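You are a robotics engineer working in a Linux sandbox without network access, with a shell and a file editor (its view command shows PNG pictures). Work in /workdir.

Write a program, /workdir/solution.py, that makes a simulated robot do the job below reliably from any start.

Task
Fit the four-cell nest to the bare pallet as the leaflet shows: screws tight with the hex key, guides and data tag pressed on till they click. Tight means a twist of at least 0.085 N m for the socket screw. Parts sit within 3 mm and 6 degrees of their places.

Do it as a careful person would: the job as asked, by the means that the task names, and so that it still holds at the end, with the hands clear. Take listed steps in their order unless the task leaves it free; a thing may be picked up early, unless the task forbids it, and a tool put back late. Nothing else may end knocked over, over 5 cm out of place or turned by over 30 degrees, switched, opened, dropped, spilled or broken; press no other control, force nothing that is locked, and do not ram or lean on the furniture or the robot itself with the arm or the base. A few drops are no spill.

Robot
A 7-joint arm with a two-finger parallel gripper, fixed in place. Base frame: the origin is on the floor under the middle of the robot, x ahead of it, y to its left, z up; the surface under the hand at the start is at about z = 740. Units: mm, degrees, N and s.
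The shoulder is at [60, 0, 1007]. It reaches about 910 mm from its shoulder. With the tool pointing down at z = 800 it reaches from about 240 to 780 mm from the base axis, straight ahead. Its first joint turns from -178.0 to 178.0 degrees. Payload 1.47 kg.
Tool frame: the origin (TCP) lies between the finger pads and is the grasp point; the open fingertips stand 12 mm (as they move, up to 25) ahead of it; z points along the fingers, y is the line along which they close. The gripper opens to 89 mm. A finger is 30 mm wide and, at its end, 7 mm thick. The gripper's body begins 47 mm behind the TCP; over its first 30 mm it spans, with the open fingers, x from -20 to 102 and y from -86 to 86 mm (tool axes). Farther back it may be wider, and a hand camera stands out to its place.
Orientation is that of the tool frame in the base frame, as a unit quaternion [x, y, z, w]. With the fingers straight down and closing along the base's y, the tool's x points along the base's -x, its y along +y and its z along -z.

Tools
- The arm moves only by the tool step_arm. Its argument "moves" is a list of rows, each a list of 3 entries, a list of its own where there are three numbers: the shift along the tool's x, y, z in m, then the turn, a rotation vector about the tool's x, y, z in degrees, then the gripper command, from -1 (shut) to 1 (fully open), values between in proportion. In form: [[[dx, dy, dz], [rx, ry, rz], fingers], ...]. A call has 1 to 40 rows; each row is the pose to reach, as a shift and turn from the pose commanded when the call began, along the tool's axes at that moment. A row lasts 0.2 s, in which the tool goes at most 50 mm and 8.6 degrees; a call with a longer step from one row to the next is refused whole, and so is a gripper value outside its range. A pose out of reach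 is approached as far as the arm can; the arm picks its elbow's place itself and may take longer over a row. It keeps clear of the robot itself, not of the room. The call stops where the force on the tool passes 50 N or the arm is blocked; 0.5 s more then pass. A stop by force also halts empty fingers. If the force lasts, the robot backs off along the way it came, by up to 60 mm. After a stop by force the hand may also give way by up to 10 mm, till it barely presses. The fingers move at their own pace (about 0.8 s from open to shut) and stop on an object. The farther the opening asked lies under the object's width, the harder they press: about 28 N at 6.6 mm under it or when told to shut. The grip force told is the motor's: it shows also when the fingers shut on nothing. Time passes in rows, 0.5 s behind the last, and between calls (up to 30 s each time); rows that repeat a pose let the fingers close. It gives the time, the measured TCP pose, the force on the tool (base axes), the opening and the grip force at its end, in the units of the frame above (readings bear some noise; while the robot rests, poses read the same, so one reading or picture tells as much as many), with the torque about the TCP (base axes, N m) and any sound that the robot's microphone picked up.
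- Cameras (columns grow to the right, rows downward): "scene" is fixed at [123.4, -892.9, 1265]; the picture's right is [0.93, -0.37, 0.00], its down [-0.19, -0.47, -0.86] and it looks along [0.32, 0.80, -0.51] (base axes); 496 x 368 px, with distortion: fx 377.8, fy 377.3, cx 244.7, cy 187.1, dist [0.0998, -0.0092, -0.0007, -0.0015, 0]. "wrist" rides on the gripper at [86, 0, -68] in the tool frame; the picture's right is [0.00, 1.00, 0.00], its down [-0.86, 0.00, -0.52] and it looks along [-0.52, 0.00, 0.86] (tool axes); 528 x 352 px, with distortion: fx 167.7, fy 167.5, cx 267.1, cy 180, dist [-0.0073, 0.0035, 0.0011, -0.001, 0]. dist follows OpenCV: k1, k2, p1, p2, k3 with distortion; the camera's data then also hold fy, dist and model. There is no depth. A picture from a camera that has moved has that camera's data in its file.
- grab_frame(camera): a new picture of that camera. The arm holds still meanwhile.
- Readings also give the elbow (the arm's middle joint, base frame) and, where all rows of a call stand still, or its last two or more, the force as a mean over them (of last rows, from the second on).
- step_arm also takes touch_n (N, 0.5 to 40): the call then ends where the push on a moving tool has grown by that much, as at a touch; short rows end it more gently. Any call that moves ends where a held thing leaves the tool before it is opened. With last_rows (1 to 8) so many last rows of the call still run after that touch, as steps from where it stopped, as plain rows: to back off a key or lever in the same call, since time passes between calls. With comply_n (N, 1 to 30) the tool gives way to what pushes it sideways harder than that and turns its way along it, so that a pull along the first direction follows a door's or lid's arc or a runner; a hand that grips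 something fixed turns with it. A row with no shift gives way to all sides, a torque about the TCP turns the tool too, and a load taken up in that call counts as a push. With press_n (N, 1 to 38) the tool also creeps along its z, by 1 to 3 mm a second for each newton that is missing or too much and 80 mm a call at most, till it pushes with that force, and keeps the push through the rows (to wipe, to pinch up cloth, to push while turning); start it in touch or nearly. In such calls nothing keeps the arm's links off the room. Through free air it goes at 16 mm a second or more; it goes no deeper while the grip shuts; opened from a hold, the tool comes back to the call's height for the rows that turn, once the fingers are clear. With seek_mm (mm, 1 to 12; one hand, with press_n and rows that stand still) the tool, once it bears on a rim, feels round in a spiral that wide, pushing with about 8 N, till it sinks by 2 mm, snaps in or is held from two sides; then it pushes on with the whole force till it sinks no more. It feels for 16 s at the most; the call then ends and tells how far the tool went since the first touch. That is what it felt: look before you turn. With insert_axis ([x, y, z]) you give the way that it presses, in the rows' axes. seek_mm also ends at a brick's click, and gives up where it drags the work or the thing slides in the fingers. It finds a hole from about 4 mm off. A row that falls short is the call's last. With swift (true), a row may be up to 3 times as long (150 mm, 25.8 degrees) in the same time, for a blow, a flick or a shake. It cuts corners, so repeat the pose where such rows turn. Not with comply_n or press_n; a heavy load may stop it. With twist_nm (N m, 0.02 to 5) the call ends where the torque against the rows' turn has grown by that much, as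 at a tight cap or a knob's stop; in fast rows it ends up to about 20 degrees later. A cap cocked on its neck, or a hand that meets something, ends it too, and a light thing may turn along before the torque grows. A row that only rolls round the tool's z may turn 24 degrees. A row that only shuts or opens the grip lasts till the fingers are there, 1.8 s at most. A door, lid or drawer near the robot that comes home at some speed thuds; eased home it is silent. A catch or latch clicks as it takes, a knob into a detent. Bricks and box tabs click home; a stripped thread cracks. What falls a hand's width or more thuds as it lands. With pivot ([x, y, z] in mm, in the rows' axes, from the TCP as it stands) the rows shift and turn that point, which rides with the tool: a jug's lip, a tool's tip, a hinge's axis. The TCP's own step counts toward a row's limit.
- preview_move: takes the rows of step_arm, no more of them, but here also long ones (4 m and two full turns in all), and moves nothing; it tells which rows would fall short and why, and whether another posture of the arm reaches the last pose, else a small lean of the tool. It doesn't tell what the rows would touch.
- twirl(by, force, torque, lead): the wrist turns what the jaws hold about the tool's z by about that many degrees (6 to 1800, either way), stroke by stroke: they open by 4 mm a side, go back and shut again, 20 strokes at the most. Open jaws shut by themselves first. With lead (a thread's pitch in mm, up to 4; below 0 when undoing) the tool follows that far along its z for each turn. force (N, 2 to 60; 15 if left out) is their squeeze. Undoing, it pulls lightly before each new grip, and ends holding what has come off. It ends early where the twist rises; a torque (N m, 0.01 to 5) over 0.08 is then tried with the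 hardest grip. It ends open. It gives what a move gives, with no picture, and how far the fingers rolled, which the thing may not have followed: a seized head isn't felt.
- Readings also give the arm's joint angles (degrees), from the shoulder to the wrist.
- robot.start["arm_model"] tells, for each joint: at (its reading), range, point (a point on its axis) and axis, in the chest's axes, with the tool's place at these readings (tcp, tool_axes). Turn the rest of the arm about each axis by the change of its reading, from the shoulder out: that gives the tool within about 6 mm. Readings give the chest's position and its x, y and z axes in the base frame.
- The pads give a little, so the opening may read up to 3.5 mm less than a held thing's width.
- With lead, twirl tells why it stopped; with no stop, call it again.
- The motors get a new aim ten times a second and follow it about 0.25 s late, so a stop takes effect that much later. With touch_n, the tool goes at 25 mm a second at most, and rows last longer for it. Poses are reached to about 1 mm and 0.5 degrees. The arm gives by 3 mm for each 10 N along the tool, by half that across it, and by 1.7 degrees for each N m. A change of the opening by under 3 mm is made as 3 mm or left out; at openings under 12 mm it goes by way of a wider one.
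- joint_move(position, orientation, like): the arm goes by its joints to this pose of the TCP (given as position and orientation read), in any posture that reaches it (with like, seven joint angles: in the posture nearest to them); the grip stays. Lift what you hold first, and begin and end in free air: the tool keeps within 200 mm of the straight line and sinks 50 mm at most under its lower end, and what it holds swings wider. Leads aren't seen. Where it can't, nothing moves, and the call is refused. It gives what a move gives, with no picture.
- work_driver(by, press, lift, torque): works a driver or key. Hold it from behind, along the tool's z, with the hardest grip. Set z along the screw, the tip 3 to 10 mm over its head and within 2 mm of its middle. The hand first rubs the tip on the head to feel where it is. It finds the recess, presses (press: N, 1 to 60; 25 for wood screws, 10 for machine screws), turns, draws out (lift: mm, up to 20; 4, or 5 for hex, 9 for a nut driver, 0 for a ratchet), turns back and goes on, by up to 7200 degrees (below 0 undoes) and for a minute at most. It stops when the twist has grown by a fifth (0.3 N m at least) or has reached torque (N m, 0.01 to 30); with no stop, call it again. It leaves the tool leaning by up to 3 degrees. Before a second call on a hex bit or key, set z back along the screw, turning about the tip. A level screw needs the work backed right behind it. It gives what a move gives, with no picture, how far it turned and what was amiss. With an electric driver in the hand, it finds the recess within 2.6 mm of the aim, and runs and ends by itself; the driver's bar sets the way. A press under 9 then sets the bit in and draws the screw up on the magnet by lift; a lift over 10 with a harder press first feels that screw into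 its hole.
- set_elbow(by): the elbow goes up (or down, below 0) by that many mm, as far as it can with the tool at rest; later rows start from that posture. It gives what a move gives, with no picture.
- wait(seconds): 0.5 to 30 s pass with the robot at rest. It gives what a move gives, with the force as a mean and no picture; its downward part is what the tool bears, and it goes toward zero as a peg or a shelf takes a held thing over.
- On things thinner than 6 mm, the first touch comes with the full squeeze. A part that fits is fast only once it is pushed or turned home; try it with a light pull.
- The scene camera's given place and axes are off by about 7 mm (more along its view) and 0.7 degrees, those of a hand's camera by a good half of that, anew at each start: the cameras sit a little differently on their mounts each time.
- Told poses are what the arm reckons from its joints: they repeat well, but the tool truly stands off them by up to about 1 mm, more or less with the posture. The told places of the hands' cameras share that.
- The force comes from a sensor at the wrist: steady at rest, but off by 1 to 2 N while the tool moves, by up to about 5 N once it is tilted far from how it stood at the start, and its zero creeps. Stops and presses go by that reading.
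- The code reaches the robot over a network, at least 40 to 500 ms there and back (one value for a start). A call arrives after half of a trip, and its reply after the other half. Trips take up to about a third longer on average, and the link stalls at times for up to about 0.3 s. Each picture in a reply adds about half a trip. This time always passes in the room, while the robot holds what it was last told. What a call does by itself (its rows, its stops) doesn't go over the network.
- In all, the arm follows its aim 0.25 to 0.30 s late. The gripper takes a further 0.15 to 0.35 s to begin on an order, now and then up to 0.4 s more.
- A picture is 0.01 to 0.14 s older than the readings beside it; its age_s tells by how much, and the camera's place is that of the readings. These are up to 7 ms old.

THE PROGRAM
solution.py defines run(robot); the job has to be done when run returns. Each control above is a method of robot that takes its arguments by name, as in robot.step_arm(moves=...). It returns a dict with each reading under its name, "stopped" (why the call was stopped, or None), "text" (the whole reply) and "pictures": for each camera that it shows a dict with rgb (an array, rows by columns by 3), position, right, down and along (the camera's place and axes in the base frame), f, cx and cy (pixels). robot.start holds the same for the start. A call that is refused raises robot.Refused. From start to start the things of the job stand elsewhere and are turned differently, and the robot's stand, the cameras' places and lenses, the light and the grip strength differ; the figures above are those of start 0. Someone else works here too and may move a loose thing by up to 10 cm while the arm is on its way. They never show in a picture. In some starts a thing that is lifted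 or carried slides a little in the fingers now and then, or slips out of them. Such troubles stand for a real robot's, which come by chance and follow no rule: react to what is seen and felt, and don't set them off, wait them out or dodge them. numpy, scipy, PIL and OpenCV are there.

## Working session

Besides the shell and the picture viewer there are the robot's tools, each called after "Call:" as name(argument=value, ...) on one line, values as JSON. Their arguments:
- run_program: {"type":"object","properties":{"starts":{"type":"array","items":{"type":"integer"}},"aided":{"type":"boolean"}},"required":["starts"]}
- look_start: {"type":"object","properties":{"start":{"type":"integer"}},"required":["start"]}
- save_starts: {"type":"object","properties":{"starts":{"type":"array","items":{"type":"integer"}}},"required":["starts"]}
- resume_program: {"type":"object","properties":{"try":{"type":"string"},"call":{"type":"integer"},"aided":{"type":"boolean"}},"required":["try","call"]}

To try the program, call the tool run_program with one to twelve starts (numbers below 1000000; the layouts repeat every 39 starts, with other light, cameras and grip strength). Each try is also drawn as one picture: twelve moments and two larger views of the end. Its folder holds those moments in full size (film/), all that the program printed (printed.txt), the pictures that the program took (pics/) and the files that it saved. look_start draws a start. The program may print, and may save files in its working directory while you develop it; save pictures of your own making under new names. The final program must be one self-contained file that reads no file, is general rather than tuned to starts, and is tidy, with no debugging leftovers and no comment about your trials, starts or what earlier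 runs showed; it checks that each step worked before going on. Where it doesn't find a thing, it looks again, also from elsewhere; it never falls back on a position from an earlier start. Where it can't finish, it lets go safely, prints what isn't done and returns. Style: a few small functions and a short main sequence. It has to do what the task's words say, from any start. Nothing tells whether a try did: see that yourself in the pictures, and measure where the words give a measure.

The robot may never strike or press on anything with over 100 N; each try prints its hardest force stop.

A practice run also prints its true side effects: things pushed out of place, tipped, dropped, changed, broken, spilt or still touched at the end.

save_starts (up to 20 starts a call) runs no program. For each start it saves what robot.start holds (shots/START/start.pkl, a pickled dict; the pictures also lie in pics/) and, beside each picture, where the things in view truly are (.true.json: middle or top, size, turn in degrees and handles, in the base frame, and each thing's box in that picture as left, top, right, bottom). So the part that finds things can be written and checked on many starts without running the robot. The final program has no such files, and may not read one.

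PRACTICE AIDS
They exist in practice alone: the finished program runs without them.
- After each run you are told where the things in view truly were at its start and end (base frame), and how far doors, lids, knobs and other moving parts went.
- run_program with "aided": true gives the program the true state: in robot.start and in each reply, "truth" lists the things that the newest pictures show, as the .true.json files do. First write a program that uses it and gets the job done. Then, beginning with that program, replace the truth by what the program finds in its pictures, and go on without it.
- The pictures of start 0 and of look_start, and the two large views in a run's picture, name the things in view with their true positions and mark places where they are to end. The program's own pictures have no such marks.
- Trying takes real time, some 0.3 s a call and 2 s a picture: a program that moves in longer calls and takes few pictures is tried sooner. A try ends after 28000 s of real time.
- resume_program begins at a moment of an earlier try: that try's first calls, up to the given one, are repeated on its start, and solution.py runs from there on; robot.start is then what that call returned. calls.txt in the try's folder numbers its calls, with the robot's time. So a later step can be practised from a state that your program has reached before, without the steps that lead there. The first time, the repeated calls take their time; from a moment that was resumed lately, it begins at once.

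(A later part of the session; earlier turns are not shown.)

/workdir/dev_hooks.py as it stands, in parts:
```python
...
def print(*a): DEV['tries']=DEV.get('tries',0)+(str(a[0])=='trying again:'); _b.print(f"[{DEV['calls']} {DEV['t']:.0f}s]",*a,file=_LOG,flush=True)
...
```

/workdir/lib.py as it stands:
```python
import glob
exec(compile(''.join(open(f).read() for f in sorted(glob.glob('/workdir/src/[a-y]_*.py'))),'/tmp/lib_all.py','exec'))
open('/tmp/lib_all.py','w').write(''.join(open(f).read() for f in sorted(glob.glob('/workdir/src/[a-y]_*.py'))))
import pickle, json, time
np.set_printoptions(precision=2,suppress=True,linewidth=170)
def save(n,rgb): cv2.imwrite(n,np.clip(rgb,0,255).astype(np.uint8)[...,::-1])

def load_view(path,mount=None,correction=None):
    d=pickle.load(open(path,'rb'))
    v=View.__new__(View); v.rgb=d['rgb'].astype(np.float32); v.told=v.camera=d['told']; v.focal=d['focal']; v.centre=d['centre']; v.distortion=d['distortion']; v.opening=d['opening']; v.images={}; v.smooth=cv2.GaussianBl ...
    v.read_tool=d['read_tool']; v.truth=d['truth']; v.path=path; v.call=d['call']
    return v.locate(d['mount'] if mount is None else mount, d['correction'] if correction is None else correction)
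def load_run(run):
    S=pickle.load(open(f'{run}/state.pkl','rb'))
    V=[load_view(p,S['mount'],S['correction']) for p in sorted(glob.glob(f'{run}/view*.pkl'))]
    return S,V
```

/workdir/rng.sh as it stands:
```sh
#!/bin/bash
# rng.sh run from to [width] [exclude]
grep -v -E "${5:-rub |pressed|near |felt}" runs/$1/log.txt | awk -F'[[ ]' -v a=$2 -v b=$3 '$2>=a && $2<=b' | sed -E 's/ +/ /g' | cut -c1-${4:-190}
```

```bash
cd /workdir && cat src/g_station.py src/i_stock.py; cat off.py; cat dev_trace.py exp_full.py
```

```text
# ---------------------------------------------------------------- the station: where it is, and looking at it

# Where the camera stands (x, y, z) and what it looks at (x, y), in the pallet's frame.
CALIBRATION_VIEWS = [((150, -110, 170), (150, -30)), ((60, 0, 150), (130, 0)),
                     ((150, 80, 150), (150, 10)), ((230, 0, 190), (140, 0))]
SURVEY_VIEWS = [((40, -200, 260), (30, -110)), ((250, -200, 230), (240, -120)), ((430, -160, 230), (410, -80)),
                ((400, 170, 230), (390, 90)), ((245, 120, 200), (245, 50)), ((0, 170, 240), (0, 90)),
                ((-380, 120, 270), (-380, 20)), ((-300, -200, 270), (-320, -110))]
NOOK_VIEWS = [((362, -110, 150), (364, -60)), ((366, -20, 190), (364, -40)), ((245, -80, 170), (245, -40)),
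              ((245, 20, 170), (245, 50)), ((460, 0, 190), (420, 10)), ((340, 120, 170), (350, 80))]
FURTHER_VIEWS = [((x, y, 200), (x, y + 30)) for x, y in
                 ((500, -200), (300, -220), (100, -220), (-100, -220), (-300, -220), (-500, -200), (-500, 0), (-500, 200),
                  (-300, 200), (-260, 0), (-120, 140), (0, -40), (120, 140), (300, 220), (500, 200), (540, 0))]


class Station:
    """The fixed things on the bench."""

    def __init__(self, arm):
        self.arm = arm
        self.pallet = self.rack = self.leaflet = None
        x, y, _ = arm.model.shoulder
        self.robot_boxes = Boxes.of((x - 70, x + 70, y - 70, y + 70, 600, 1080))

    @property
    def bench_top(self):
        return self.pallet[2, 3] - PALLET_HEIGHT

    def supports(self):
        """Everything fixed that a part can lie on."""
        boxes = (PALLET_BODY + Boxes.of((-1000, 1500, -260, 800, -100, -PALLET_HEIGHT))).at(self.pallet)
        return boxes if self.rack is None else boxes + RACK_BODY.at(self.rack)

    def surroundings(self):
        """Everything else that is fixed, and the room that is not the robot's."""
        beyond = Boxes.of((-900, -680, -400, 800, -30, 800), (655, 1500, -260, 800, -30, 110), (-900, 900, 560, 800, -30, 800))
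        if self.leaflet is None:
            leaflet = Boxes.of((-330, 330, 0, 100, 0, 330)).at(self.pallet @ pose((0, 135, -30)) @ turn(-X * 25))
        else:
            leaflet = LEAFLET_BOXES.at(self.leaflet)
        return self.robot_boxes + (PALLET_PINS + beyond).at(self.pallet) + leaflet

    def ground(self, x0, x1, y0, y1):
        """A map of points on the bench and on what is fixed to it, between limits in the pallet's frame."""
        x, y = np.meshgrid(np.arange(x0, x1, CELL), np.arange(y0, y1, CELL))
        points = apply(self.pallet, np.stack([x, y, 0 * x], -1))
        points[..., 2] = np.maximum(self.supports().top(points), self.bench_top)
        return points

    def view_from(self, eyes, eye_costs, target, obstacles):
        """Bring the camera to the best of the eyes that the arm can get to, and take a picture of the target."""
        arm = self.arm
        turns = list(itertools.product(range(0, 360, 20), (0, -20, -38)))
        tools = np.tile([tool_axes(side, tilt) for side, tilt in turns], (len(eyes), 1, 1))
        cost = (eye_costs[:, None] + np.abs(turns)[:, 1] / 60).ravel()
        eyes = np.repeat(eyes, len(turns), 0)
        tools[:, :3, 3] = eyes - tools[:, :3, :3] @ arm.mount[:3, 3]
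        sight = np.einsum('ni,nij->nj', unit(target - eyes), (tools @ arm.mount)[:, :3, :3])
        off_centre = angle_between(sight, unit(Z - 0.3 * Y))
        usable = (off_centre < 30) & (sight[:, 1] < 0.08) & np.isfinite(cost)
        usable[usable] = arm.body().at(tools[usable]).gap(obstacles) > 18
        tools, cost = tools[usable], (cost + off_centre / 15)[usable]
        if len(tools):
            q, strain = arm.model.solve(tools)
            cost += np.where(arm.clearance(q, obstacles) > 15, strain, np.inf) + np.abs(q - arm.joints).max(1) / 200
        for i in [i for i in np.argsort(cost) if np.isfinite(cost[i])][:3]:
            try:
                arm.travel(tools[i], obstacles, q[i])
                return arm.look()
            except Dropped:
                raise
            except Trouble as trouble:
                print('another viewpoint is needed:', trouble)
        raise Trouble('there is no viewpoint')

    def view_near(self, eye, target, obstacles):
        pulls = np.array([0, 50, 110, 180, -50])
        inwards = unit((self.arm.model.shoulder - eye) * [1, 1, 0])
        return self.view_from(eye + pulls[:, None] * inwards, np.abs(pulls) / 40, target, obstacles)

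    def views_from(self, viewpoints, obstacles):
        """Pictures from those of the viewpoints, given in the pallet's frame, that the arm can get to."""
        views = []
        for eye, target in viewpoints:
            eye = eye + np.random.uniform(-8, 8, 3)
            try:
                views.append(self.view_near(apply(self.pallet, eye), apply(self.pallet, (*target, -20)), obstacles))
            except Trouble as trouble:
                print('a viewpoint is left out:', trouble)
        return views

    def close_views(self, target, obstacles, blockers, count=2):
        """Pictures of the target from near by and from different sides."""
        ways = np.array([apply(turn(Z * side) @ turn(Y * slant), Z) for side in range(0, 360, 30) for slant in (15, 32, 48)])
        ranges = np.repeat([140, 175, 220, 280], len(ways))
        ways = np.tile(ways, (4, 1))
        eyes = target + ways * ranges[:, None]
        around = target + 8 * np.array([X, -X, Y, -Y]) + 4 * Z
        cost = ranges / 60 + np.array([4 * np.mean(blockers.ray_hits(eye, around) < 0.93) for eye in eyes])
        cost += np.abs(angle_between(ways, Z) - 32) / 30
        views = []
        for _ in range(count):
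            views.append(self.view_from(eyes, cost, target, obstacles))
            cost = cost + np.maximum(0, 55 - angle_between(ways, unit(views[-1].eye - target))) / 8
        return views

    def search_pallet(self):
        """Find the pallet's pattern of holes, looking round the bench as far as needed."""
        view, level = self.arm.look(), BENCH_TOP + PALLET_HEIGHT
        unknown = self.robot_boxes + Boxes.of((-2000, 2000, -2000, 2000, 0, BENCH_TOP + 200))
        for reach, bearing in itertools.product((520, 380), (0, 45, -45, 22, -22, 75, -75)):
            self.pallet = find_pattern(dark_spots(view, level), PALLET_DOTS, level, spare=1)
            if self.pallet is not None:
                return
            target = apply(turn(Z * bearing), (reach, 0, level))
            view = self.view_near(apply(turn(Z * bearing), (reach + 40, 0, level + 350)), target, unknown)
        raise Trouble('the pallet is not to be seen')

    def search_rack(self, views):
        for spare, view in itertools.product(range(3), views):
            spots = dark_spots(view, self.bench_top + RACK_DOTS[0, 2])
            spots = spots[np.abs(apply(inverse(self.pallet), spots)[:, :2] / [225, 125]).max(1) > 1]
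            self.rack = find_pattern(spots, RACK_DOTS, self.bench_top, spare, 2.5, heading(self.pallet[:3, 0]))
            if self.rack is not None:
                return
        raise Trouble('the rack is not to be seen')

    def search_leaflet(self, views):
        ground = self.ground(-420, 420, 130, 420)
        ground[..., 2] = self.bench_top
        self.leaflet = find_leaflet(views, ground)
        if self.leaflet is None:
            raise Trouble('the leaflet is not to be seen')

    def feel_pallet(self):
        """Measure the height of the pallet's top with the fingertips."""
        arm = self.arm
        spot = self.pallet @ pose((140, -70, fingertip(0))) @ tool_axes(90)
        arm.travel(raised(spot, 90), self.supports() + self.surroundings(), opening=0)
        arm.move(raised(spot, 12))
        touched = not arm.move(raised(spot, -8), stride=1.5, touch=2.0)
        height = arm.tool[2, 3] - fingertip(0)
        arm.opening = FULL_OPENING
        arm.move(raised(spot, 90))
        if not touched or abs(height - self.pallet[2, 3]) > 6:
            raise Trouble('the top of the pallet is not where it was seen')
        self.pallet[2, 3] = height

    def calibrate(self, views):
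        """Fit the camera's error and the poses of pallet and rack to the holes seen in the views."""
        arm = self.arm
        mounts = np.array([inverse(view.read_tool) @ view.told for view in views])
        arm.mount = pose(np.median(mounts[:, :3, 3], 0), Rotation.from_matrix(mounts[:, :3, :3]).mean().as_matrix())
        for reach in (25.0, 0.0):
            patterns = [(self.pallet, PALLET_DOTS)] + ([] if self.rack is None else [(self.rack, RACK_DOTS)])
            seen = [(view, i, *measure_dots(view, aligned(view, frame, dots, reach), dots))
                    for view in views for i, (frame, dots) in enumerate(patterns)]

            def placed(x):
                frames = [nudged(frame, np.r_[x[6 + 3 * i:8 + 3 * i], 0, 0, 0, x[8 + 3 * i]])
                          for i, (frame, _) in enumerate(patterns)]
                return arm.correction @ nudged(np.eye(4), x[:6]), frames

            def misfit(x):
                correction, frames = placed(x)
                errors = [(view.project(apply(frames[i], points), view.told @ correction) - pixels).ravel()
                          for view, i, points, pixels in seen]
                return np.concatenate(errors + [0.01 * x])

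            fit = least_squares(misfit, np.zeros(12), loss='soft_l1', f_scale=0.3, x_scale='jac')
            arm.correction, frames = placed(fit.x)
            self.pallet, self.rack = frames[0], frames[1] if self.rack is not None else None
            for view in views:
                view.locate(arm.mount, arm.correction)
        if sum(len(points) for *_, points, _ in seen) < 14 or np.median(np.abs(fit.fun)) > 0.5:
            raise Trouble('the camera could not be calibrated')


# ---------------------------------------------------------------- keeping track of the parts

COUNTS = {RAIL: 2, KEY: 1, GUIDE: 2, TAG: 1, PEG: 1, POST: 4, SCREW: 4}
WHOLE_BENCH = (-620, 650, -260, 380)


class Stock(Station):
    """The station with the parts that lie about and those that are fitted."""

    def __init__(self, arm):
        super().__init__(arm)
        self.loose, self.fitted = [], []
        self.gone = []          # parts that were not there at a closer look
        self.failures = []

    def supports(self):
        return sum((part.boxes() for part in self.fitted if part.kind is RAIL), super().supports())

    def scene(self, *without):
        parts = [part for part in self.loose + self.fitted if part not in without]
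        boxes = [part.boxes() for part in parts if part.kind is not RAIL or part in self.loose]
        if self.missing(KEY) and (self.arm.load is None or self.arm.load.kind is not KEY):
            boxes.append(KEY.boxes.at(self.rack @ KEY_STAND).grown(3))
        return Scene(self.supports(), sum(boxes, self.surroundings()), self.failures)

    def obstacles(self, *without):
        scene = self.scene(*without)
        return scene.supports + scene.others

    def blockers(self, without=None):
        """What can hide a part from the camera."""
        boxes = [part.boxes().grown(0.5) for part in self.loose + self.fitted if part is not without]
        return sum(boxes, super().supports() + PALLET_PINS.at(self.pallet) + LEAFLET_BOXES.at(self.leaflet))

    def site(self, without=None):
        patterns = [(self.pallet, PALLET_DOTS), (self.rack, RACK_DOTS), (self.rack, np.array([(0, 0, 40)]))]
        patterns += [(part.pose, RAIL_DOTS) for part in self.fitted if part.kind is RAIL]
        holes = np.vstack([apply(frame, dots[:, :3]) for frame, dots in patterns])
        return Site(self.supports(), self.blockers(without), holes, [part for part in self.loose + self.fitted if part is not without])

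    def set_up(self):
        """Find the fixed things, calibrate the camera on them, and find the parts."""
        self.rack = self.leaflet = None
        self.search_pallet()
        self.feel_pallet()
        unknown = self.supports() + self.surroundings() + Boxes.of((230, 600, -200, 200, -30, 85)).at(self.pallet)
        views = self.views_from(CALIBRATION_VIEWS, unknown)
        self.calibrate(views)
        views += self.views_from(SURVEY_VIEWS, unknown)
        self.search_rack(views)
        self.calibrate(views)
        self.search_leaflet(views)
        self.search(views, WHOLE_BENCH)
        return True

    def missing(self, kind):
        return COUNTS[kind] - sum(part.kind is kind for part in self.loose + self.fitted)

    def find(self, kind, views, limits):
        """Parts of a kind that are not known yet. What is seen where a close look found nothing counts for less."""
        if kind is RAIL:
            known = [part for part in self.loose + self.fitted if part.kind is RAIL]
            levels = [self.bench_top, *self.pallet[2, 3] + np.array([0, DOWEL_HEIGHT, RAIL_HEIGHT])]
            rails = find_rails(known, views, levels, self.blockers())
            if rails:
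                return rails
        if kind is KEY:
            key = self.fit_near(Part(KEY, self.rack @ KEY_STAND), views)
            if key.match > 0.45:
                return [key]
        gone = [part.place for part in self.gone if part.kind is kind]
        parts = find_coloured(kind, self.missing(kind) + len(gone[:3]), views, self.ground(*limits), self.site())
        for part in parts:
            part.match -= 0.15 * sum(distance(part.place, place) < 20 for place in gone)
        return sorted([part for part in parts if part.match > 0.45], key=lambda part: -part.match)[:self.missing(kind)]

    def search(self, views, limits):
        for kind in COUNTS:
            if views and self.missing(kind) > 0:
                self.loose += self.find(kind, views, limits)

    def limits_round(self, place, reach):
        (x0, x1, y0, y1), (x, y, _) = WHOLE_BENCH, apply(inverse(self.pallet), place)
        x, y = np.clip(x, x0, x1), np.clip(y, y0, y1)
        return max(x - reach, x0), min(x + reach, x1), max(y - reach, y0), min(y + reach, y1)

    def fit_near(self, part, views):
        """The part as the views show it close to its pose. The key can lean and spin in a hole."""
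        blockers = self.blockers(part)
        views = best_views(views, part.kind, part.pose, blockers)
        if part.is_upright_rail():
            return fit_rail(part.pose, views, blockers)
        if part.is_standing_key():
            in_hole = yielding(turns=(X, Y, Z), lever=part.pivot(self.supports()) * part.pose[:3, 2])
            fits = [fit_outline(KEY, part.pose @ turn(Z * spin), views, blockers, in_hole) for spin in range(-75, 76, 25)]
            return max(fits, key=lambda key: key.match - np.linalg.norm(rotation_between(key.pose, part.pose)) / 200)
        return fit_outline(part.kind, part.pose, views, blockers, RESTING, (4, 3, 2, 1.5))

    def measure(self, part, views):
        """Bring the part's pose up to date; returns False where it is no longer there."""
        if part.is_upright_rail() or part.is_standing_key():
            found = [self.fit_near(part, views)]
        else:
            site, ground = self.site(part), self.ground(*self.limits_round(part.place, part.kind.size / 2 + 20))
            found = [settle(part.kind, [part.pose], views, site)]
            found[0].match -= 0.03
            found += find_coloured(part.kind, 1, views, ground, site)
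        best = max(found, key=lambda other: other.match)
        if best.match > 0.45:
            part.pose, part.match = best.pose, best.match
        return best.match > 0.45

    def doubt(self, part):
        """Forget a part, so that it is looked for anew."""
        self.loose.remove(part)
        self.gone.append(part)

    def look_round(self, place, blockers):
        """Look closely at a place, and bring what is known of the parts there up to date."""
        views = self.close_views(place, self.obstacles(), blockers)
        for part in sorted(self.loose, key=lambda part: distance(part.place, place)):
            in_view = all(view.shows(part.place[None], self.blockers(part))[0] for view in views)
            away = distance(part.place, place)
            if away < 1 or in_view and away < 100 + part.kind.size / 2:
                if not self.measure(part, views) and (away < 1 or part.kind is not KEY):
                    self.doubt(part)
        self.search(views, self.limits_round(place, 220))

    def inspect(self, part):
        """The part as it lies now; where it has gone, the nearest of its kind is looked at."""
        for _ in range(3):
            self.look_round(part.place, self.blockers(part))
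            if part in self.loose:
                return part
            place, others = part.place, [other for other in self.loose if other.kind is part.kind]
            part = min(others, key=lambda other: distance(other.place, place), default=None)
            if part is None or distance(part.place, place) > 150:
                self.look_for_missing(place)
                break
        raise Trouble('it is no longer where it was seen')

    def look_for_missing(self, first_place, kind=None):
        """Look round a place; for a kind, go on over the whole bench till a part of it is found."""
        wanted = list(COUNTS) if kind is None else [kind]
        before = sum(map(self.missing, wanted))
        x, y, _ = apply(inverse(self.pallet), first_place)
        near = [((x + dx, y + dy, 230), (x + dx / 2, y + dy / 2)) for dx, dy in ((-80, -80), (80, -80), (0, 60))]
        rounds = [near] if kind is None else [near, NOOK_VIEWS, SURVEY_VIEWS, FURTHER_VIEWS]
        for viewpoints in rounds:
            if sum(map(self.missing, wanted)) == before > 0:
                self.search(self.views_from(viewpoints, self.obstacles()), WHOLE_BENCH)


# offline job from a saved state
from vw import *
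KINDS={k.name:k for k in COUNTS}
def offline(run,state,view=None):
    S=pickle.load(open(f'runs/{run}/{state}.pkl','rb'))
    arm=Arm.__new__(Arm); arm.model=Kinematics(S['start']); arm.mount=S['mount']; arm.correction=S['correction']; arm.load=None; arm.opening=arm.width=S['opening']
    if view is not None:
        d=pickle.load(open(f'runs/{run}/view{view:03d}.pkl','rb')); arm.joints=d['joints']; arm.tool=arm.aim=d['read_tool']; arm.width=d['opening']
    st=Job(arm); st.pallet,st.rack,st.leaflet=S['pallet'],S['rack'],S['leaflet']
    st.loose=[Part(KINDS[n],T,m) for n,T,m in S['loose']]; st.fitted=[Part(KINDS[n],T,m) for n,T,m in S['fitted']]
    return st
def uv(st,p): return apply(inverse(st.pallet),p).round()
def tl(T): return round(np.degrees(np.arctan2(-T[2,0],-T[2,2])))
def view(run,i): return load_view(f'runs/{run}/view{i:03d}.pkl')

def uv(st,p): return apply(inverse(st.pallet),p).round()
def tl(T): return round(np.degrees(np.arctan2(-T[2,0],-T[2,2])))
def wrap(cls,name,before=None,after=None):
    f=getattr(cls,name)
    def g(self,*a,**k):
        if before: before(self,*a,**k)
        r=f(self,*a,**k)
        if after: after(self,r,*a,**k)
        return r
    g.__name__=name; setattr(cls,name,g)
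def _snap(s,r,step,slot=None):
    if slot is None: return
    DEV.pop('drive',None); dump_state(s,s.arm.robot,f"state{DEV['calls']}.pkl"); vs_truth(slot.kind,slot.pose,'DONE')
wrap(Job,'persist',lambda s,step,slot=None:print('===',step.__name__,*(() if slot is None else (slot.kind.name,uv(s,slot.pose[:3,3])))),_snap)
wrap(Job,'set_up',None,lambda s,r:(dump_state(s,s.arm.robot,'state.pkl'),print('set up',[(p.kind.name[-5:],uv(s,p.place).tolist(),round(p.match,2)) for p in s.loose],'MISSING',{k.name:s.missing(k) for k in COUNTS if s.missing(k)})))
wrap(Job,'take',lambda s,p,pl:print('take',p.kind.name,uv(s,p.place),'m%.2f'%p.match,'cost %.1f'%pl.cost,'w',pl.width,pl.opening,'tilts',tl(pl.start@pl.hold),tl(pl.goal@pl.hold),'to',uv(s,pl.goal[:3,3]),'view',DEV['views']),lambda s,r,p,pl:print('   width',s.arm.width))
wrap(Job,'shove',lambda s,p,pu:print('SHOVE',p.kind.name,uv(s,p.place),uv(s,pu.end[:3,3])-uv(s,pu.start[:3,3]),pu.on_shank,pu.opening,tl(pu.start)))
wrap(Job,'clear_away',lambda s,p:print('CLEAR',p.kind.name,uv(s,p.place)))
wrap(Job,'look_for_missing',lambda s,*a:print('LOOK FOR',{k.name:s.missing(k) for k in COUNTS if s.missing(k)},'view',DEV['views']),lambda s,r,*a:print('   still missing',{k.name:s.missing(k) for k in COUNTS if s.missing(k)}))
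wrap(Job,'fit_near',None,lambda s,r,p,V,*a:print('    near',V[0].index,(r.place-p.place).round(1),'m%.2f'%r.match))
wrap(Job,'feel_down',None,lambda s,r,*a:print('    felt',r if r is None else round(r,1)))
wrap(Arm,'press',lambda s,*a,**k:DEV.update(p0=s.tool[:3,3].copy()),lambda s,r,*a,**k:print('    pressed',a,k,(s.tool[:3,3]-DEV['p0']).round(1),s.force))
def _hold(st):
    arm=st.arm; DEV['load0']=arm.load.pose.copy()
    if arm.load.kind is KEY: return
    v=arm.look(); T=v.tool@arm.load.pose; vs_truth(arm.load.kind,T,'hold',v.tool)
    v.hand=v.hand.grown(-1.5)
    f=fit_rail(T,[v],st.blockers()) if arm.load.kind is RAIL else fit_outline(arm.load.kind,T,[v],st.blockers(),FREE*20,(3,2,1.5))
    print('    inhand fit',v.index,((f.place-T[:3,3])@v.tool[:3,:3]).round(1),rotation_between(T,f.pose).round(1),round(f.match,2),'tilt',tl(v.tool))
    pickle.dump(dict(kind=arm.load.kind.name,load=arm.load.pose,pick=st.taken_by.start@st.taken_by.hold),open(f'hold{v.index:03d}.pkl','wb'))
def _held(st,r):
    arm=st.arm
    if arm.load.kind is KEY and 'drive' not in DEV: print('    key tip in tool',apply(arm.load.pose,KEY_TIP).round(1)); vs_truth(KEY,arm.tool@arm.load.pose,'hold',arm.tool)
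wrap(Job,'check_hold',_hold,_held)
wrap(Job,'find_way_in',None,lambda s,r:print('    way in',r))
wrap(Job,'put_back',lambda s:s.arm.load is not None and (print('PUT BACK'),DEV.pop('drive',0)))

def _rub(s,r,tools,force,**k):
    if s.load is not None and s.load.kind is KEY and 'drive' in DEV: print('    rub',len(tools),force,'e',apply(s.load.pose,KEY_TIP).round(1),'hover',DEV['hov'],'aim',(apply(tools[0]@s.load.pose,KEY_TIP)-DEV['drive']).round(1),'end',(apply(s.tool@s.load.pose,KEY_TIP)-DEV['drive']).round(1),s.force,s.twist,bool(r))
wrap(Arm,'rub',lambda s,*a,**k:s.load is not None and DEV.update(hov=(apply(s.tool@s.load.pose,KEY_TIP)-DEV.get('drive',0)).round(1)),_rub)
wrap(Job,'tighten',lambda s,p:DEV.update(drive0=apply(p.pose,(0,0,17))))
wrap(Job,'key_tip',lambda s:DEV.update(drive=DEV['drive0']))
wrap(Job,'is_tight',None,lambda s,r,t,f:print('    is_tight',r,'eased to',s.arm.twist,'free',f))
_run=run
def run(robot):
    try: _run(Spy(robot))
    except Watchdog: pass
```

```bash
cd /workdir && grep -E "^\[(39[3-9]|40[0-9]|41[0-9]|420) " runs/045_start142/log.txt | sed -E 's/ +/ /g' | cut -c1-240; cat dev_hooks.py
```

```text
[393 590s] take hex key [225. 208. -22.] m0.62 cost 3.7 w 22 37 tilts 6 7 to [-165. 70. 7.] view 83
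[396 600s] near 83 [ 0.9 4. -0. ] m0.55
[396 600s] trying again: the hex key seems to have moved
[401 609s] take hex key [221. 208. -13.] m0.61 cost 3.5 w 22 37 tilts 10 7 to [-165. 70. 7.] view 86
[405 620s] near 86 [-1.8 -1.6 0. ] m0.42
[407 624s] felt None
[408 627s] MOVED leaflet [758.0, -18.0, 873.0] -89.0 -> [748.0, -14.0, 873.0] -92.0 0
[409 627s] width 22.3
[409 629s] MOVED leaflet [748.0, -14.0, 873.0] -92.0 -> [731.0, -7.0, 873.0] -96.0 0
[410 630s] MOVED leaflet [731.0, -7.0, 873.0] -96.0 -> [727.0, 40.0, 873.0] -99.0 0
[411 631s] MOVED leaflet [727.0, 40.0, 873.0] -99.0 -> [728.0, 101.0, 873.0] -102.0 0
[412 632s] MOVED leaflet [728.0, 101.0, 873.0] -102.0 -> [720.0, 158.0, 873.0] -106.0 0
[413 633s] MOVED leaflet [720.0, 158.0, 873.0] -106.0 -> [701.0, 212.0, 885.0] -107.0 9
[414 634s] MOVED leaflet [701.0, 212.0, 885.0] -107.0 -> [622.0, 278.0, 895.0] -90.0 16
[415 635s] MOVED leaflet [622.0, 278.0, 895.0] -90.0 -> [598.0, 325.0, 900.0] -90.0 25
[416 635s] joint_move {} [592.8, 89.2, 911.3] F [10.2, -4.3, 7.6] w 29.5 ['heard: thud']
[416 636s] MOVED leaflet [598.0, 325.0, 900.0] -90.0 -> [584.0, 347.0, 902.0] -90.0 31
[417 637s] MOVED bare pallet [442.0, 5.0, 761.0] -90.0 -> [436.0, 5.0, 761.0] -89.0 0
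[417 637s] MOVED leaflet [584.0, 347.0, 902.0] -90.0 -> [569.0, 374.0, 902.0] -92.0 35
[418 638s] MOVED leaflet [569.0, 374.0, 902.0] -92.0 -> [573.0, 396.0, 902.0] -91.0 33
[419 638s] MOVED leaflet [573.0, 396.0, 902.0] -91.0 -> [468.0, 407.0, 772.0] -85.0 119
[420 641s] MOVED hex key [509.0, 175.0, 822.0] -60.0 -> [509.0, 175.0, 782.0] -60.0 86
# ================= DEV HOOKS
import pickle, time as _time, builtins as _b, sys as _sys
np.set_printoptions(precision=2,suppress=True,linewidth=220)
_LOG=open('log.txt','w'); DEV={'views':0,'truth':{},'t':0.0,'calls':0}
class Watchdog(BaseException): pass
def print(*a): DEV['tries']=DEV.get('tries',0)+(str(a[0])=='trying again:'); _b.print(f"[{DEV['calls']} {DEV['t']:.0f}s]",*a,file=_LOG,flush=True)
_STD=('time_s','position','orientation','wrist_force','moment','width','grasp_force','joint angles','elbow','chest position','chest axes',"joints allow a turn about the tool's z of",'mean force','stops so far')
class Spy:
    def __init__(s,robot): s.r=robot; s.start=robot.start; s.Refused=robot.Refused; s.note(robot.start)
    def note(s,r):
        if 'time_s' in r: DEV['t']=r['time_s']
        if r.get('truth'):
            DEV['last_truth']=r['truth']
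            for t in r['truth']:
                if t['name'] in('leaflet','hex key','bare pallet'):
                    o=DEV.get('T'+t['name']); DEV['T'+t['name']]=t
                    if o and t['name']!='hex key' and distance(o['centre'],t['centre'])>1.1 or o and t['name']=='hex key' and t['centre'][2]<798 and (distance(o['centre'],t['centre'])>2.5 or abs(o['yaw']-t['yaw'])>4): print('    MOVED',t['name'],o['centre'],o['yaw'],'->',t['centre'],t['yaw'],t['tilt'])
            for t in r['truth']: DEV['truth'][(t['name'],tuple(t['centre']))]=t
    def __getattr__(s,n):
        f=getattr(s.r,n)
        def g(**k):
            r=f(**k); s.note(r); DEV['calls']+=1
            if DEV['t']>DEV.get('limit',2900) or DEV.get('tries',0)>DEV.get('maxtries',14): print('WATCHDOG'); raise Watchdog
            if n not in('grab_frame',):
                extra=[x.split('; the commanded')[0].replace('the force on the tool changed by as much as was asked','touch') for x in r['text'].split('\n') if x.split(':')[0] not in _STD and x!='every row is in reach']
                extra=[x for x in extra if not x.endswith(': touch')]
                if extra or DEV.get('verbose'): print('    ',n,{a:b for a,b in k.items() if a in('touch_n','press_n','seek_mm','by','torque')},r.get('position'),'F',r.get('wrist_force'),'w',r.get('width'),extra)
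            return r
        return g
_look=Arm.look
def _dev_look(self):
    v=_look(self); v.index=DEV['views']; DEV['views']+=1
    pickle.dump(dict(rgb=v.rgb.astype(np.uint8),told=v.told,focal=v.focal,centre=v.centre,distortion=v.distortion,opening=v.opening,mount=self.mount,correction=self.correction,read_tool=self.tool,truth=DEV.get('last_truth'),call=DEV['calls'],joints=self.joints),open(f'view{v.index:03d}.pkl','wb'))
    return v
Arm.look=_dev_look
KINDS={k.name:k for k in COUNTS}
def dump_state(st,robot,name):
    arm=st.arm; P=lambda L:[(p.kind.name,p.pose,p.match) for p in L]
    pickle.dump(dict(pallet=st.pallet,rack=st.rack,leaflet=st.leaflet,mount=arm.mount,correction=arm.correction,first=0,loose=P(st.loose),fitted=P(st.fitted),calls=DEV['calls'],opening=arm.opening,truth=list(DEV['truth'].values()),start={k:v for k,v in robot.start.items() if k!='pictures'}),open(name,'wb'))
def restore(robot,path,cls):
    S=pickle.load(open(path,'rb')); now=robot.start
    pic=dict(rgb=np.zeros((4,4,3)),right=X,down=Y,along=Z,position=X,f=1,cx=1,cy=1)
    robot.start={**S['start'],**{k:v for k,v in now.items() if k!='pictures'},'pictures':{'wrist':pic},'arm_model':S['start']['arm_model']}
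    arm=Arm(robot); arm.mount=S['mount']; arm.correction=S['correction']; arm.opening=S['opening']; st=cls(arm)
    st.pallet,st.rack,st.leaflet=S['pallet'],S['rack'],S['leaflet']
    st.loose=[Part(KINDS[n],T,m) for n,T,m in S['loose']]; st.fitted=[Part(KINDS[n],T,m) for n,T,m in S['fitted']]
    DEV['calls']=S['calls']
    return st
TNAME={'rail':'nest rail','screw':'socket screw'}
def vs_truth(kind,T,tag='',tool=None):
    TT=[t for t in DEV.get('last_truth',[]) if t['name']==TNAME.get(kind.name,kind.name)]
    if not TT: return
    t=min(TT,key=lambda t:distance(t['centre'],T[:3,3]))
    print('   ',tag,kind.name,'true-est',t['centre']-T[:3,3],'tilt',t['tilt'],round(angle_between(T[:3,2],Z),1),'yaw',t['yaw'],round(heading(T[:3,0]),1),'' if tool is None else ('in tool',((t['centre']-T[:3,3])@tool[:3,:3]).round(1)))
```

```bash
cd /workdir && grep -n -A12 "LEAFLET" src/b_models.py | head -60; grep -n "def hand_boxes" -A28 src/b_models.py; grep -n "def gap" -B2 -A32 src/a_geometry.py
```

```text
67:LEAFLET_BOXES = (Boxes.of((-213, 213, -3, 8, 0, 300)).at(turn(-X * 26.8))
68-                 + Boxes.of((-213, 213, 0, 196, 0, 6), (-213, 213, 70, 196, 0, 130)))
69-
70-
71-# ---------------------------------------------------------------- the parts
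72-
73-def block(*profile):
74-    """The corners of a body with the given (half length, half width, z) sections."""
75-    return np.array([(s * x, t * y, z) for x, y, z in profile for s in (-1, 1) for t in (-1, 1)], float)
76-
77-
78-def rounded(half, radius, z):
79-    """Points on a box with rounded edges, whose middle is at the height z."""
33:def hand_boxes(narrow, wide=None):
34-    return finger_boxes(narrow, wide) + HAND_BODY
35-
36-
37-# ---------------------------------------------------------------- the station
38-
39-# Pallet frame: origin in the middle of its top, x towards the coding holes, the 4 CELLS hole at -y.
40-BENCH_TOP = 740.0
41-PALLET_HEIGHT = 30.0
42-RAIL_HEIGHT = 22.0
43-DOWEL_HEIGHT = 12.0
44-SCREW_RISE = 5.0        # how far a screw stands up before it is turned in
45-SCREW_HOLES = [(108, 45), (-108, 45), (108, -45), (-108, -45)]
46-POST_HOLES = [(71, 45), (-71, 45), (71, -45), (-71, -45)]
47-RAIL_PLACES = [(0, 45), (0, -45)]
48-GUIDE_PLACES = [(0, 85.5), (0, -85.5)]
49-FOUR_CELL_HOLE = (180, -40)
50-TAG_STUD = (-180, 0)
51-PALLET_DOTS = np.array([(x, y, 0, 3) for x, y in SCREW_HOLES] + [(180, y, 0, 4) for y in (-40, 0, 40)], float)
52-PALLET_BODY = Boxes.of((-219, 219, -120, 120, -30, 0), (-223, 223, -124, 124, -30, -14))
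53-PALLET_PINS = Boxes.of(*[(x - r, x + r, y - r, y + r, 0, top) for x, y, r, top in
54-                         [(x, y, 4, DOWEL_HEIGHT) for x in (-30, 30) for _, y in RAIL_PLACES]
55-                         + [(x, y, 3, 10) for x in (-18, 18) for _, y in GUIDE_PLACES] + [(*TAG_STUD, 4, 8)]])
56-
57-# Rack frame: origin on the bench under the key's stand, axes like the pallet's.
58-RACK_DOTS = np.array([(x, y, 18, r) for x in (-100, -55) for y, r in ((25, 4.2), (-20, 4.2), (-65, 3.1), (-110, 3.1))]
59-                     + [(0, -100, 18, 4.2)], float)
60-RACK_BODY = Boxes.of((-130, 40, -140, 55, 0, 4), (-117.5, -37.5, -127.5, 42.5, 0, 18),
61-                     (-15, 15, -115, -85, 0, 18), (-15, 15, -15, 15, 0, 40))
127-        return Boxes(self.poses[higher], self.halves[higher])
128-
129:    def gap(self, fixed, enough=30.0):
130-        """Clearance to the fixed boxes, by separating axes, for each leading index of the poses."""
131-        lead, count = self.poses.shape[:-3], len(self.halves)
132-        if len(self.poses) > 150 and lead:
133-            return np.concatenate([Boxes(self.poses[i:i + 150], self.halves).gap(fixed, enough)
134-                                   for i in range(0, len(self.poses), 150)])
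135-        poses = self.poses.reshape(-1, 4, 4)
136-        halves = np.tile(self.halves, (len(poses) // count, 1))
137-        offsets = np.einsum('abj,bjk->abk', poses[:, None, :3, 3] - fixed.poses[:, :3, 3], fixed.poses[:, :3, :3])
138-        outside = np.linalg.norm(np.maximum(np.abs(offsets) - fixed.halves, 0), axis=2)
139-        a, b = np.nonzero(outside - np.linalg.norm(halves, axis=1)[:, None] < enough)
140-        R = fixed.poses[b, :3, :3].transpose(0, 2, 1) @ poses[a, :3, :3]
141-        t, ha, hb, Q = offsets[a, b], halves[a], fixed.halves[b], np.abs(R)
142-        gaps = np.maximum((np.abs(t) - hb - np.einsum('nij,nj->ni', Q, ha)).max(1),
143-                          (np.abs(np.einsum('ni,nij->nj', t, R)) - ha - np.einsum('ni,nij->nj', hb, Q)).max(1))
144-        for i, j in itertools.product(range(3), repeat=2):
145-            k, l, m, n = (i + 1) % 3, (i + 2) % 3, (j + 1) % 3, (j + 2) % 3
146-            apart = (np.abs(t[:, l] * R[:, k, j] - t[:, k] * R[:, l, j]) - hb[:, k] * Q[:, l, j]
147-                     - hb[:, l] * Q[:, k, j] - ha[:, m] * Q[:, i, n] - ha[:, n] * Q[:, i, m])
148-            norm = np.sqrt(np.maximum(1 - R[:, i, j] ** 2, 1e-9))
149-            gaps = np.where(norm > 0.05, np.maximum(gaps, apart / norm), gaps)
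150-        least = np.full(len(poses) // count, enough)
151-        np.minimum.at(least, a // count, gaps)
152-        return least.reshape(lead)
153-
154-    def top(self, points):
155-        """The height of the highest box under or over each point."""
156-        heights = np.full(points.shape[:-1], -np.inf)
157-        for T, half in zip(self.poses, self.halves):
158-            start, way = (points[..., :2] - T[:2, 3]) @ T[:2, :3], np.where(np.abs(T[2, :3]) < 1e-9, 1e-9, T[2, :3])
159-            middle, reach = -start / way, half / np.abs(way)
160-            enter, leave = (middle - reach).max(-1), (middle + reach).min(-1)
161-            heights = np.where(enter < leave, np.maximum(heights, T[2, 3] + leave), heights)
```

```bash
cd /workdir && cat vw.py | head -40; python3 - <<'E'
from off import *
import pickle
for i in (83,84,85,86):
    d=pickle.load(open(f'runs/045_start142/view{i:03d}.pkl','rb'))
    print(i,d['call'],[(t['name'],t['centre'],t['yaw'],t['tilt'],t.get('size')) for t in d['truth'] if t['name'] in('hex key','leaflet','bare pallet')])
ims=[pickle.load(open(f'runs/045_start142/view{i:03d}.pkl','rb'))['rgb'] for i in (83,84,85,86)]
im=np.vstack([np.hstack(ims[:2]),np.hstack(ims[2:])])
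from PIL import Image
Image.fromarray(im).resize((im.shape[1]*3//2,im.shape[0]*3//2),Image.LANCZOS).save('v/a.png')
E
```

```text
import sys
from lib import *
def sheet(ims,cols,name='v/a.png',scale=1):
    ims=[np.asarray(i,np.float32) for i in ims]
    while len(ims)%cols: ims.append(ims[0]*0)
    M=np.vstack([np.hstack(ims[i:i+cols]) for i in range(0,len(ims),cols)])
    if scale!=1: M=cv2.resize(M,None,fx=scale,fy=scale,interpolation=cv2.INTER_CUBIC if scale>1 else cv2.INTER_AREA)
    save(name,M)
if __name__=='__main__':
    P=sorted(glob.glob(sys.argv[1]+'/view*.pkl'))
    idx=eval(sys.argv[2]) if len(sys.argv)>2 else range(len(P))
    ims=[]
    for i in idx:
        im=load_view(P[i]).rgb.copy(); cv2.putText(im,str(i%len(P)),(4,16),0,0.55,(255,0,0),2); ims.append(im)
    sheet(ims,int(sys.argv[3]) if len(sys.argv)>3 else 3,scale=float(sys.argv[4]) if len(sys.argv)>4 else 1)
def draw_boxes(v,B,k=2,col=(255,0,0)):
    im=cv2.resize(v.rgb,None,fx=k,fy=k,interpolation=cv2.INTER_CUBIC)
    for T,h in zip(B.poses,B.halves):
        C=[(-1,-1),(1,-1),(1,1),(-1,1),(-1,-1)]
        for z in (1,):
            for a,b in zip(C,C[1:]):
                P=apply(T,np.linspace(np.r_[a,z]*h,np.r_[b,z]*h,30))
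                for p in v.project(P): cv2.circle(im,tuple(np.int32((p+.5)*k)),1,col,-1)
    return im
83 396 [('hex key', [650.0, -218.0, 753.0], -130.0, 92, [72.0, 18.0, 104.0]), ('leaflet', [758.0, -18.0, 873.0], -89.0, 0, [420.0, 193.0, 265.0]), ('bare pallet', [442.0, 5.0, 761.0], -90.0, 0, [446.0, 248.0, 42.0])]
84 399 [('hex key', [650.0, -218.0, 753.0], -130.0, 92, [72.0, 18.0, 104.0]), ('leaflet', [758.0, -18.0, 873.0], -89.0, 0, [420.0, 193.0, 265.0]), ('bare pallet', [442.0, 5.0, 761.0], -90.0, 0, [446.0, 248.0, 42.0])]
85 401 [('hex key', [650.0, -218.0, 753.0], -130.0, 92, [72.0, 18.0, 104.0]), ('leaflet', [758.0, -18.0, 873.0], -89.0, 0, [420.0, 193.0, 265.0]), ('bare pallet', [442.0, 5.0, 761.0], -90.0, 0, [446.0, 248.0, 42.0])]
86 405 [('hex key', [650.0, -218.0, 753.0], -130.0, 92, [72.0, 18.0, 104.0]), ('leaflet', [758.0, -18.0, 873.0], -89.0, 0, [420.0, 193.0, 265.0]), ('bare pallet', [442.0, 5.0, 761.0], -90.0, 0, [446.0, 248.0, 42.0])]
```

View /workdir/v/a.png

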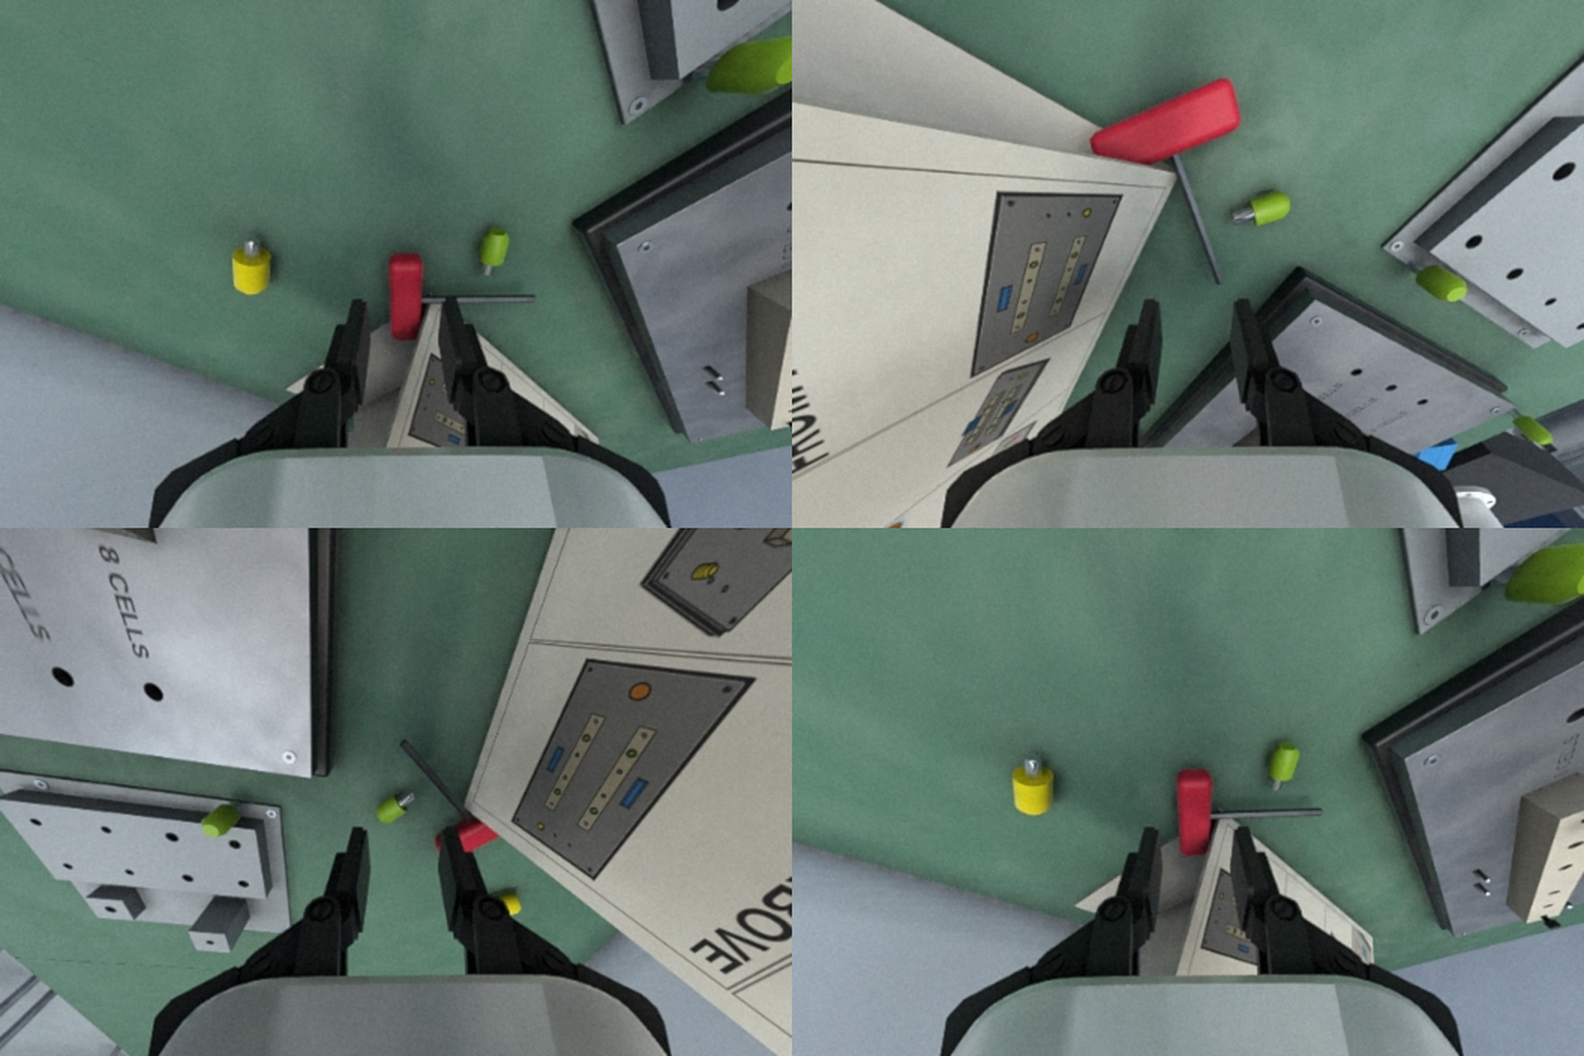

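```bash
cd /workdir && ./rng.sh 045_start165 0 240 230 | head -70; sed -n 205,235p runs/045_start165/calls.txt; head -c 1500 runs/045_start165/printed.txt; grep -c "" runs/045_start165/calls.txt
```

```text
[0 0s] === set_up
[30 44s] set up [('rail', [-294.0, -101.0, -19.0], np.float64(1.0)), ('rail', [-413.0, 69.0, -19.0], np.float64(1.0)), ('x key', [390.0, 30.0, 26.0], np.float64(0.9)), ('guide', [47.0, -173.0, -10.0], np.float64(0.77)), ('guide', 
[30 44s] === advance rail [-0. 45. 11.]
[34 69s] take rail [-294. -101. -19.] m1.00 cost 0.9 w 28 43 tilts 0 0 to [-0. 45. 11.] view 15
[41 80s] width 28.1
[46 86s] LET FALL rail [232. 507. 843.] tilt 0
[46 86s] trying again: it slipped out of the fingers
[46 86s] LOOK FOR {'rail': 1, 'screw': 1} view 16
[52 93s] still missing {}
[57 102s] take rail [-181. -28. 15.] m0.83 cost 1.3 w 28 43 tilts -15 -15 to [-0. 45. 11.] view 21
[65 114s] width 28.1
[69 118s] hold rail true-est [ 0.04 0.07 -0.84] tilt 4 0.1 yaw 135.0 -44.8 ('in tool', array([-0.2, -0.1, 0.8]))
[69 118s] inhand fit 22 [0.3 0.4 0.2] [ 0.1 -4. 0.3] 0.67 tilt -15
[73 123s] way in True
[78 129s] DONE rail true-est [ 0.37 -0.49 -0.24] tilt 0 0.0 yaw 135.0 -45.0 
[78 129s] === advance rail [ -0. -45. 11.]
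[82 138s] take rail [-413. 69. -19.] m1.00 cost 2.4 w 28 43 tilts 15 15 to [ -0. -45. 11.] view 26
[90 150s] width 28.1
[99 159s] hold rail true-est [-1.16 0.36 -0.64] tilt 0 0.1 yaw -45.0 135.0 ('in tool', array([ 1.2, -0.6, 0.3]))
[99 159s] inhand fit 27 [ 1.1 0.2 -0.2] [ 0. -0.3 -0. ] 0.83 tilt 15
[107 170s] DONE rail true-est [-0.04 0.2 -0.24] tilt 0 0.0 yaw -45.0 -45.0 
[107 170s] === advance screw [108. 45. 16.]
[112 181s] take screw [280. 123. -26.] m0.89 cost 2.7 w 10 25 tilts -48 38 to [108. 45. 27.] view 31
[122 197s] width 9.6
[127 204s] LET FALL screw [661. 246. 838.] tilt -34
[127 204s] trying again: it slipped out of the fingers
[127 204s] LOOK FOR {'screw': 1} view 32
[133 213s] still missing {}
[137 225s] take screw [ 326. -167. -26.] m0.89 cost 3.1 w 10 25 tilts 48 -38 to [108. 45. 27.] view 37
[145 239s] width 9.6
[151 247s] hold screw true-est [-0.21 -0.26 0.75] tilt 1 0.1 yaw -104.0 90.0 ('in tool', array([ 0.3, -0.2, -0.8]))
[151 247s] inhand fit 38 [-0.3 0.2 0.3] [ 0.2 -0.1 -0. ] 0.66 tilt -37
[158 255s] DONE screw true-est [-0.06 -0.19 -0.24] tilt 0 0.0 yaw -102.0 -45.0 
[158 255s] === advance screw [-108. 45. 16.]
[162 264s] take screw [228. 31. -26.] m0.87 cost 5.6 w 34 41 tilts 0 0 to [150. 85. 4.] view 42
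[170 278s] width 34.0
[180 296s] take screw [151. 85. 4.] m0.84 cost 4.7 w 10 25 tilts 18 -68 to [-108. 45. 31.] view 45
[188 308s] width 9.6
[196 317s] hold screw true-est [-0.03 -0.14 -0.28] tilt 1 0.2 yaw -15.0 150.1 ('in tool', array([-0.3, -0.1, 0.1]))
[196 317s] inhand fit 46 [-0.4 0.2 1.5] [ 1.3 -2.8 -0. ] 0.85 tilt -67
[203 325s] DONE screw true-est [-0.2 0.2 -0.24] tilt 0 0.0 yaw -16.0 -45.0 
[203 325s] === advance screw [108. -45. 16.]
[208 334s] LOOK FOR {'screw': 1} view 50
[214 340s] still missing {}
[214 340s] trying again: it is no longer where it was seen
[218 351s] LOOK FOR {'screw': 1} view 55
205 329.9 s joint_move
206 330.1 s grab_frame
207 333.8 s joint_move
208 333.9 s grab_frame
209 335.5 s joint_move
210 335.6 s grab_frame
211 337.9 s joint_move
212 338.0 s grab_frame
213 340.5 s joint_move
214 340.6 s grab_frame
215 347.0 s joint_move
216 347.1 s grab_frame
217 350.8 s joint_move
218 350.9 s grab_frame
219 354.1 s joint_move
220 355.4 s joint_move
221 356.6 s step_arm
222 357.9 s step_arm
223 359.1 s step_arm
224 359.2 s grab_frame
225 361.0 s step_arm
226 362.4 s step_arm
227 363.6 s step_arm
228 364.7 s step_arm
229 365.8 s step_arm
230 366.9 s step_arm
231 368.0 s step_arm
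232 369.1 s step_arm
233 370.2 s step_arm
234 371.3 s step_arm
235 372.4 s step_arm
Traceback (most recent call last):
  File "solution.py", line 1055, in swing
    stopped = self.call('joint_move', position=self.aim[:3, 3].tolist(), like=joints.tolist(),
  File "solution.py", line 2338, in g
    r=f(self,*a,**k)
  File "solution.py", line 940, in call
    raise Refused(f'{control} was refused: {refusal}') from None
<run_path>.Refused: joint_move was refused: it found no way there; nothing moved

During handling of the above exception, another exception occurred:

Traceback (most recent call last):
  File "solution.py", line 2400, in run
    try: _run(Spy(robot))
         ~~~~^^^^^^^^^^^^
  File "solution.py", line 2271, in run
    job.persist(*left[0][1:])
    ~~~~~~~~~~~^^^^^^^^^^^^^^
  File "solution.py", line 2338, in g
    r=f(self,*a,**k)
  File "solution.py", line 1960, in persist
    if step(*arguments):
       ~~~~^^^^^^^^^^^^
  File "solution.py", line 2131, in advance
    part = self.inspect(in_slot[0] if in_slot else self.choose(slot))
  File "solution.py", line 1678, in inspect
    self.look_for_missing(place)
    ~~~~~~~~~~~~~~~~~~~~~^^^^^^^
  File "solution.py", line 2338, in g
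    r=f(self,*a,**k)
  File "solution.py", line 1691, in loo1299
```

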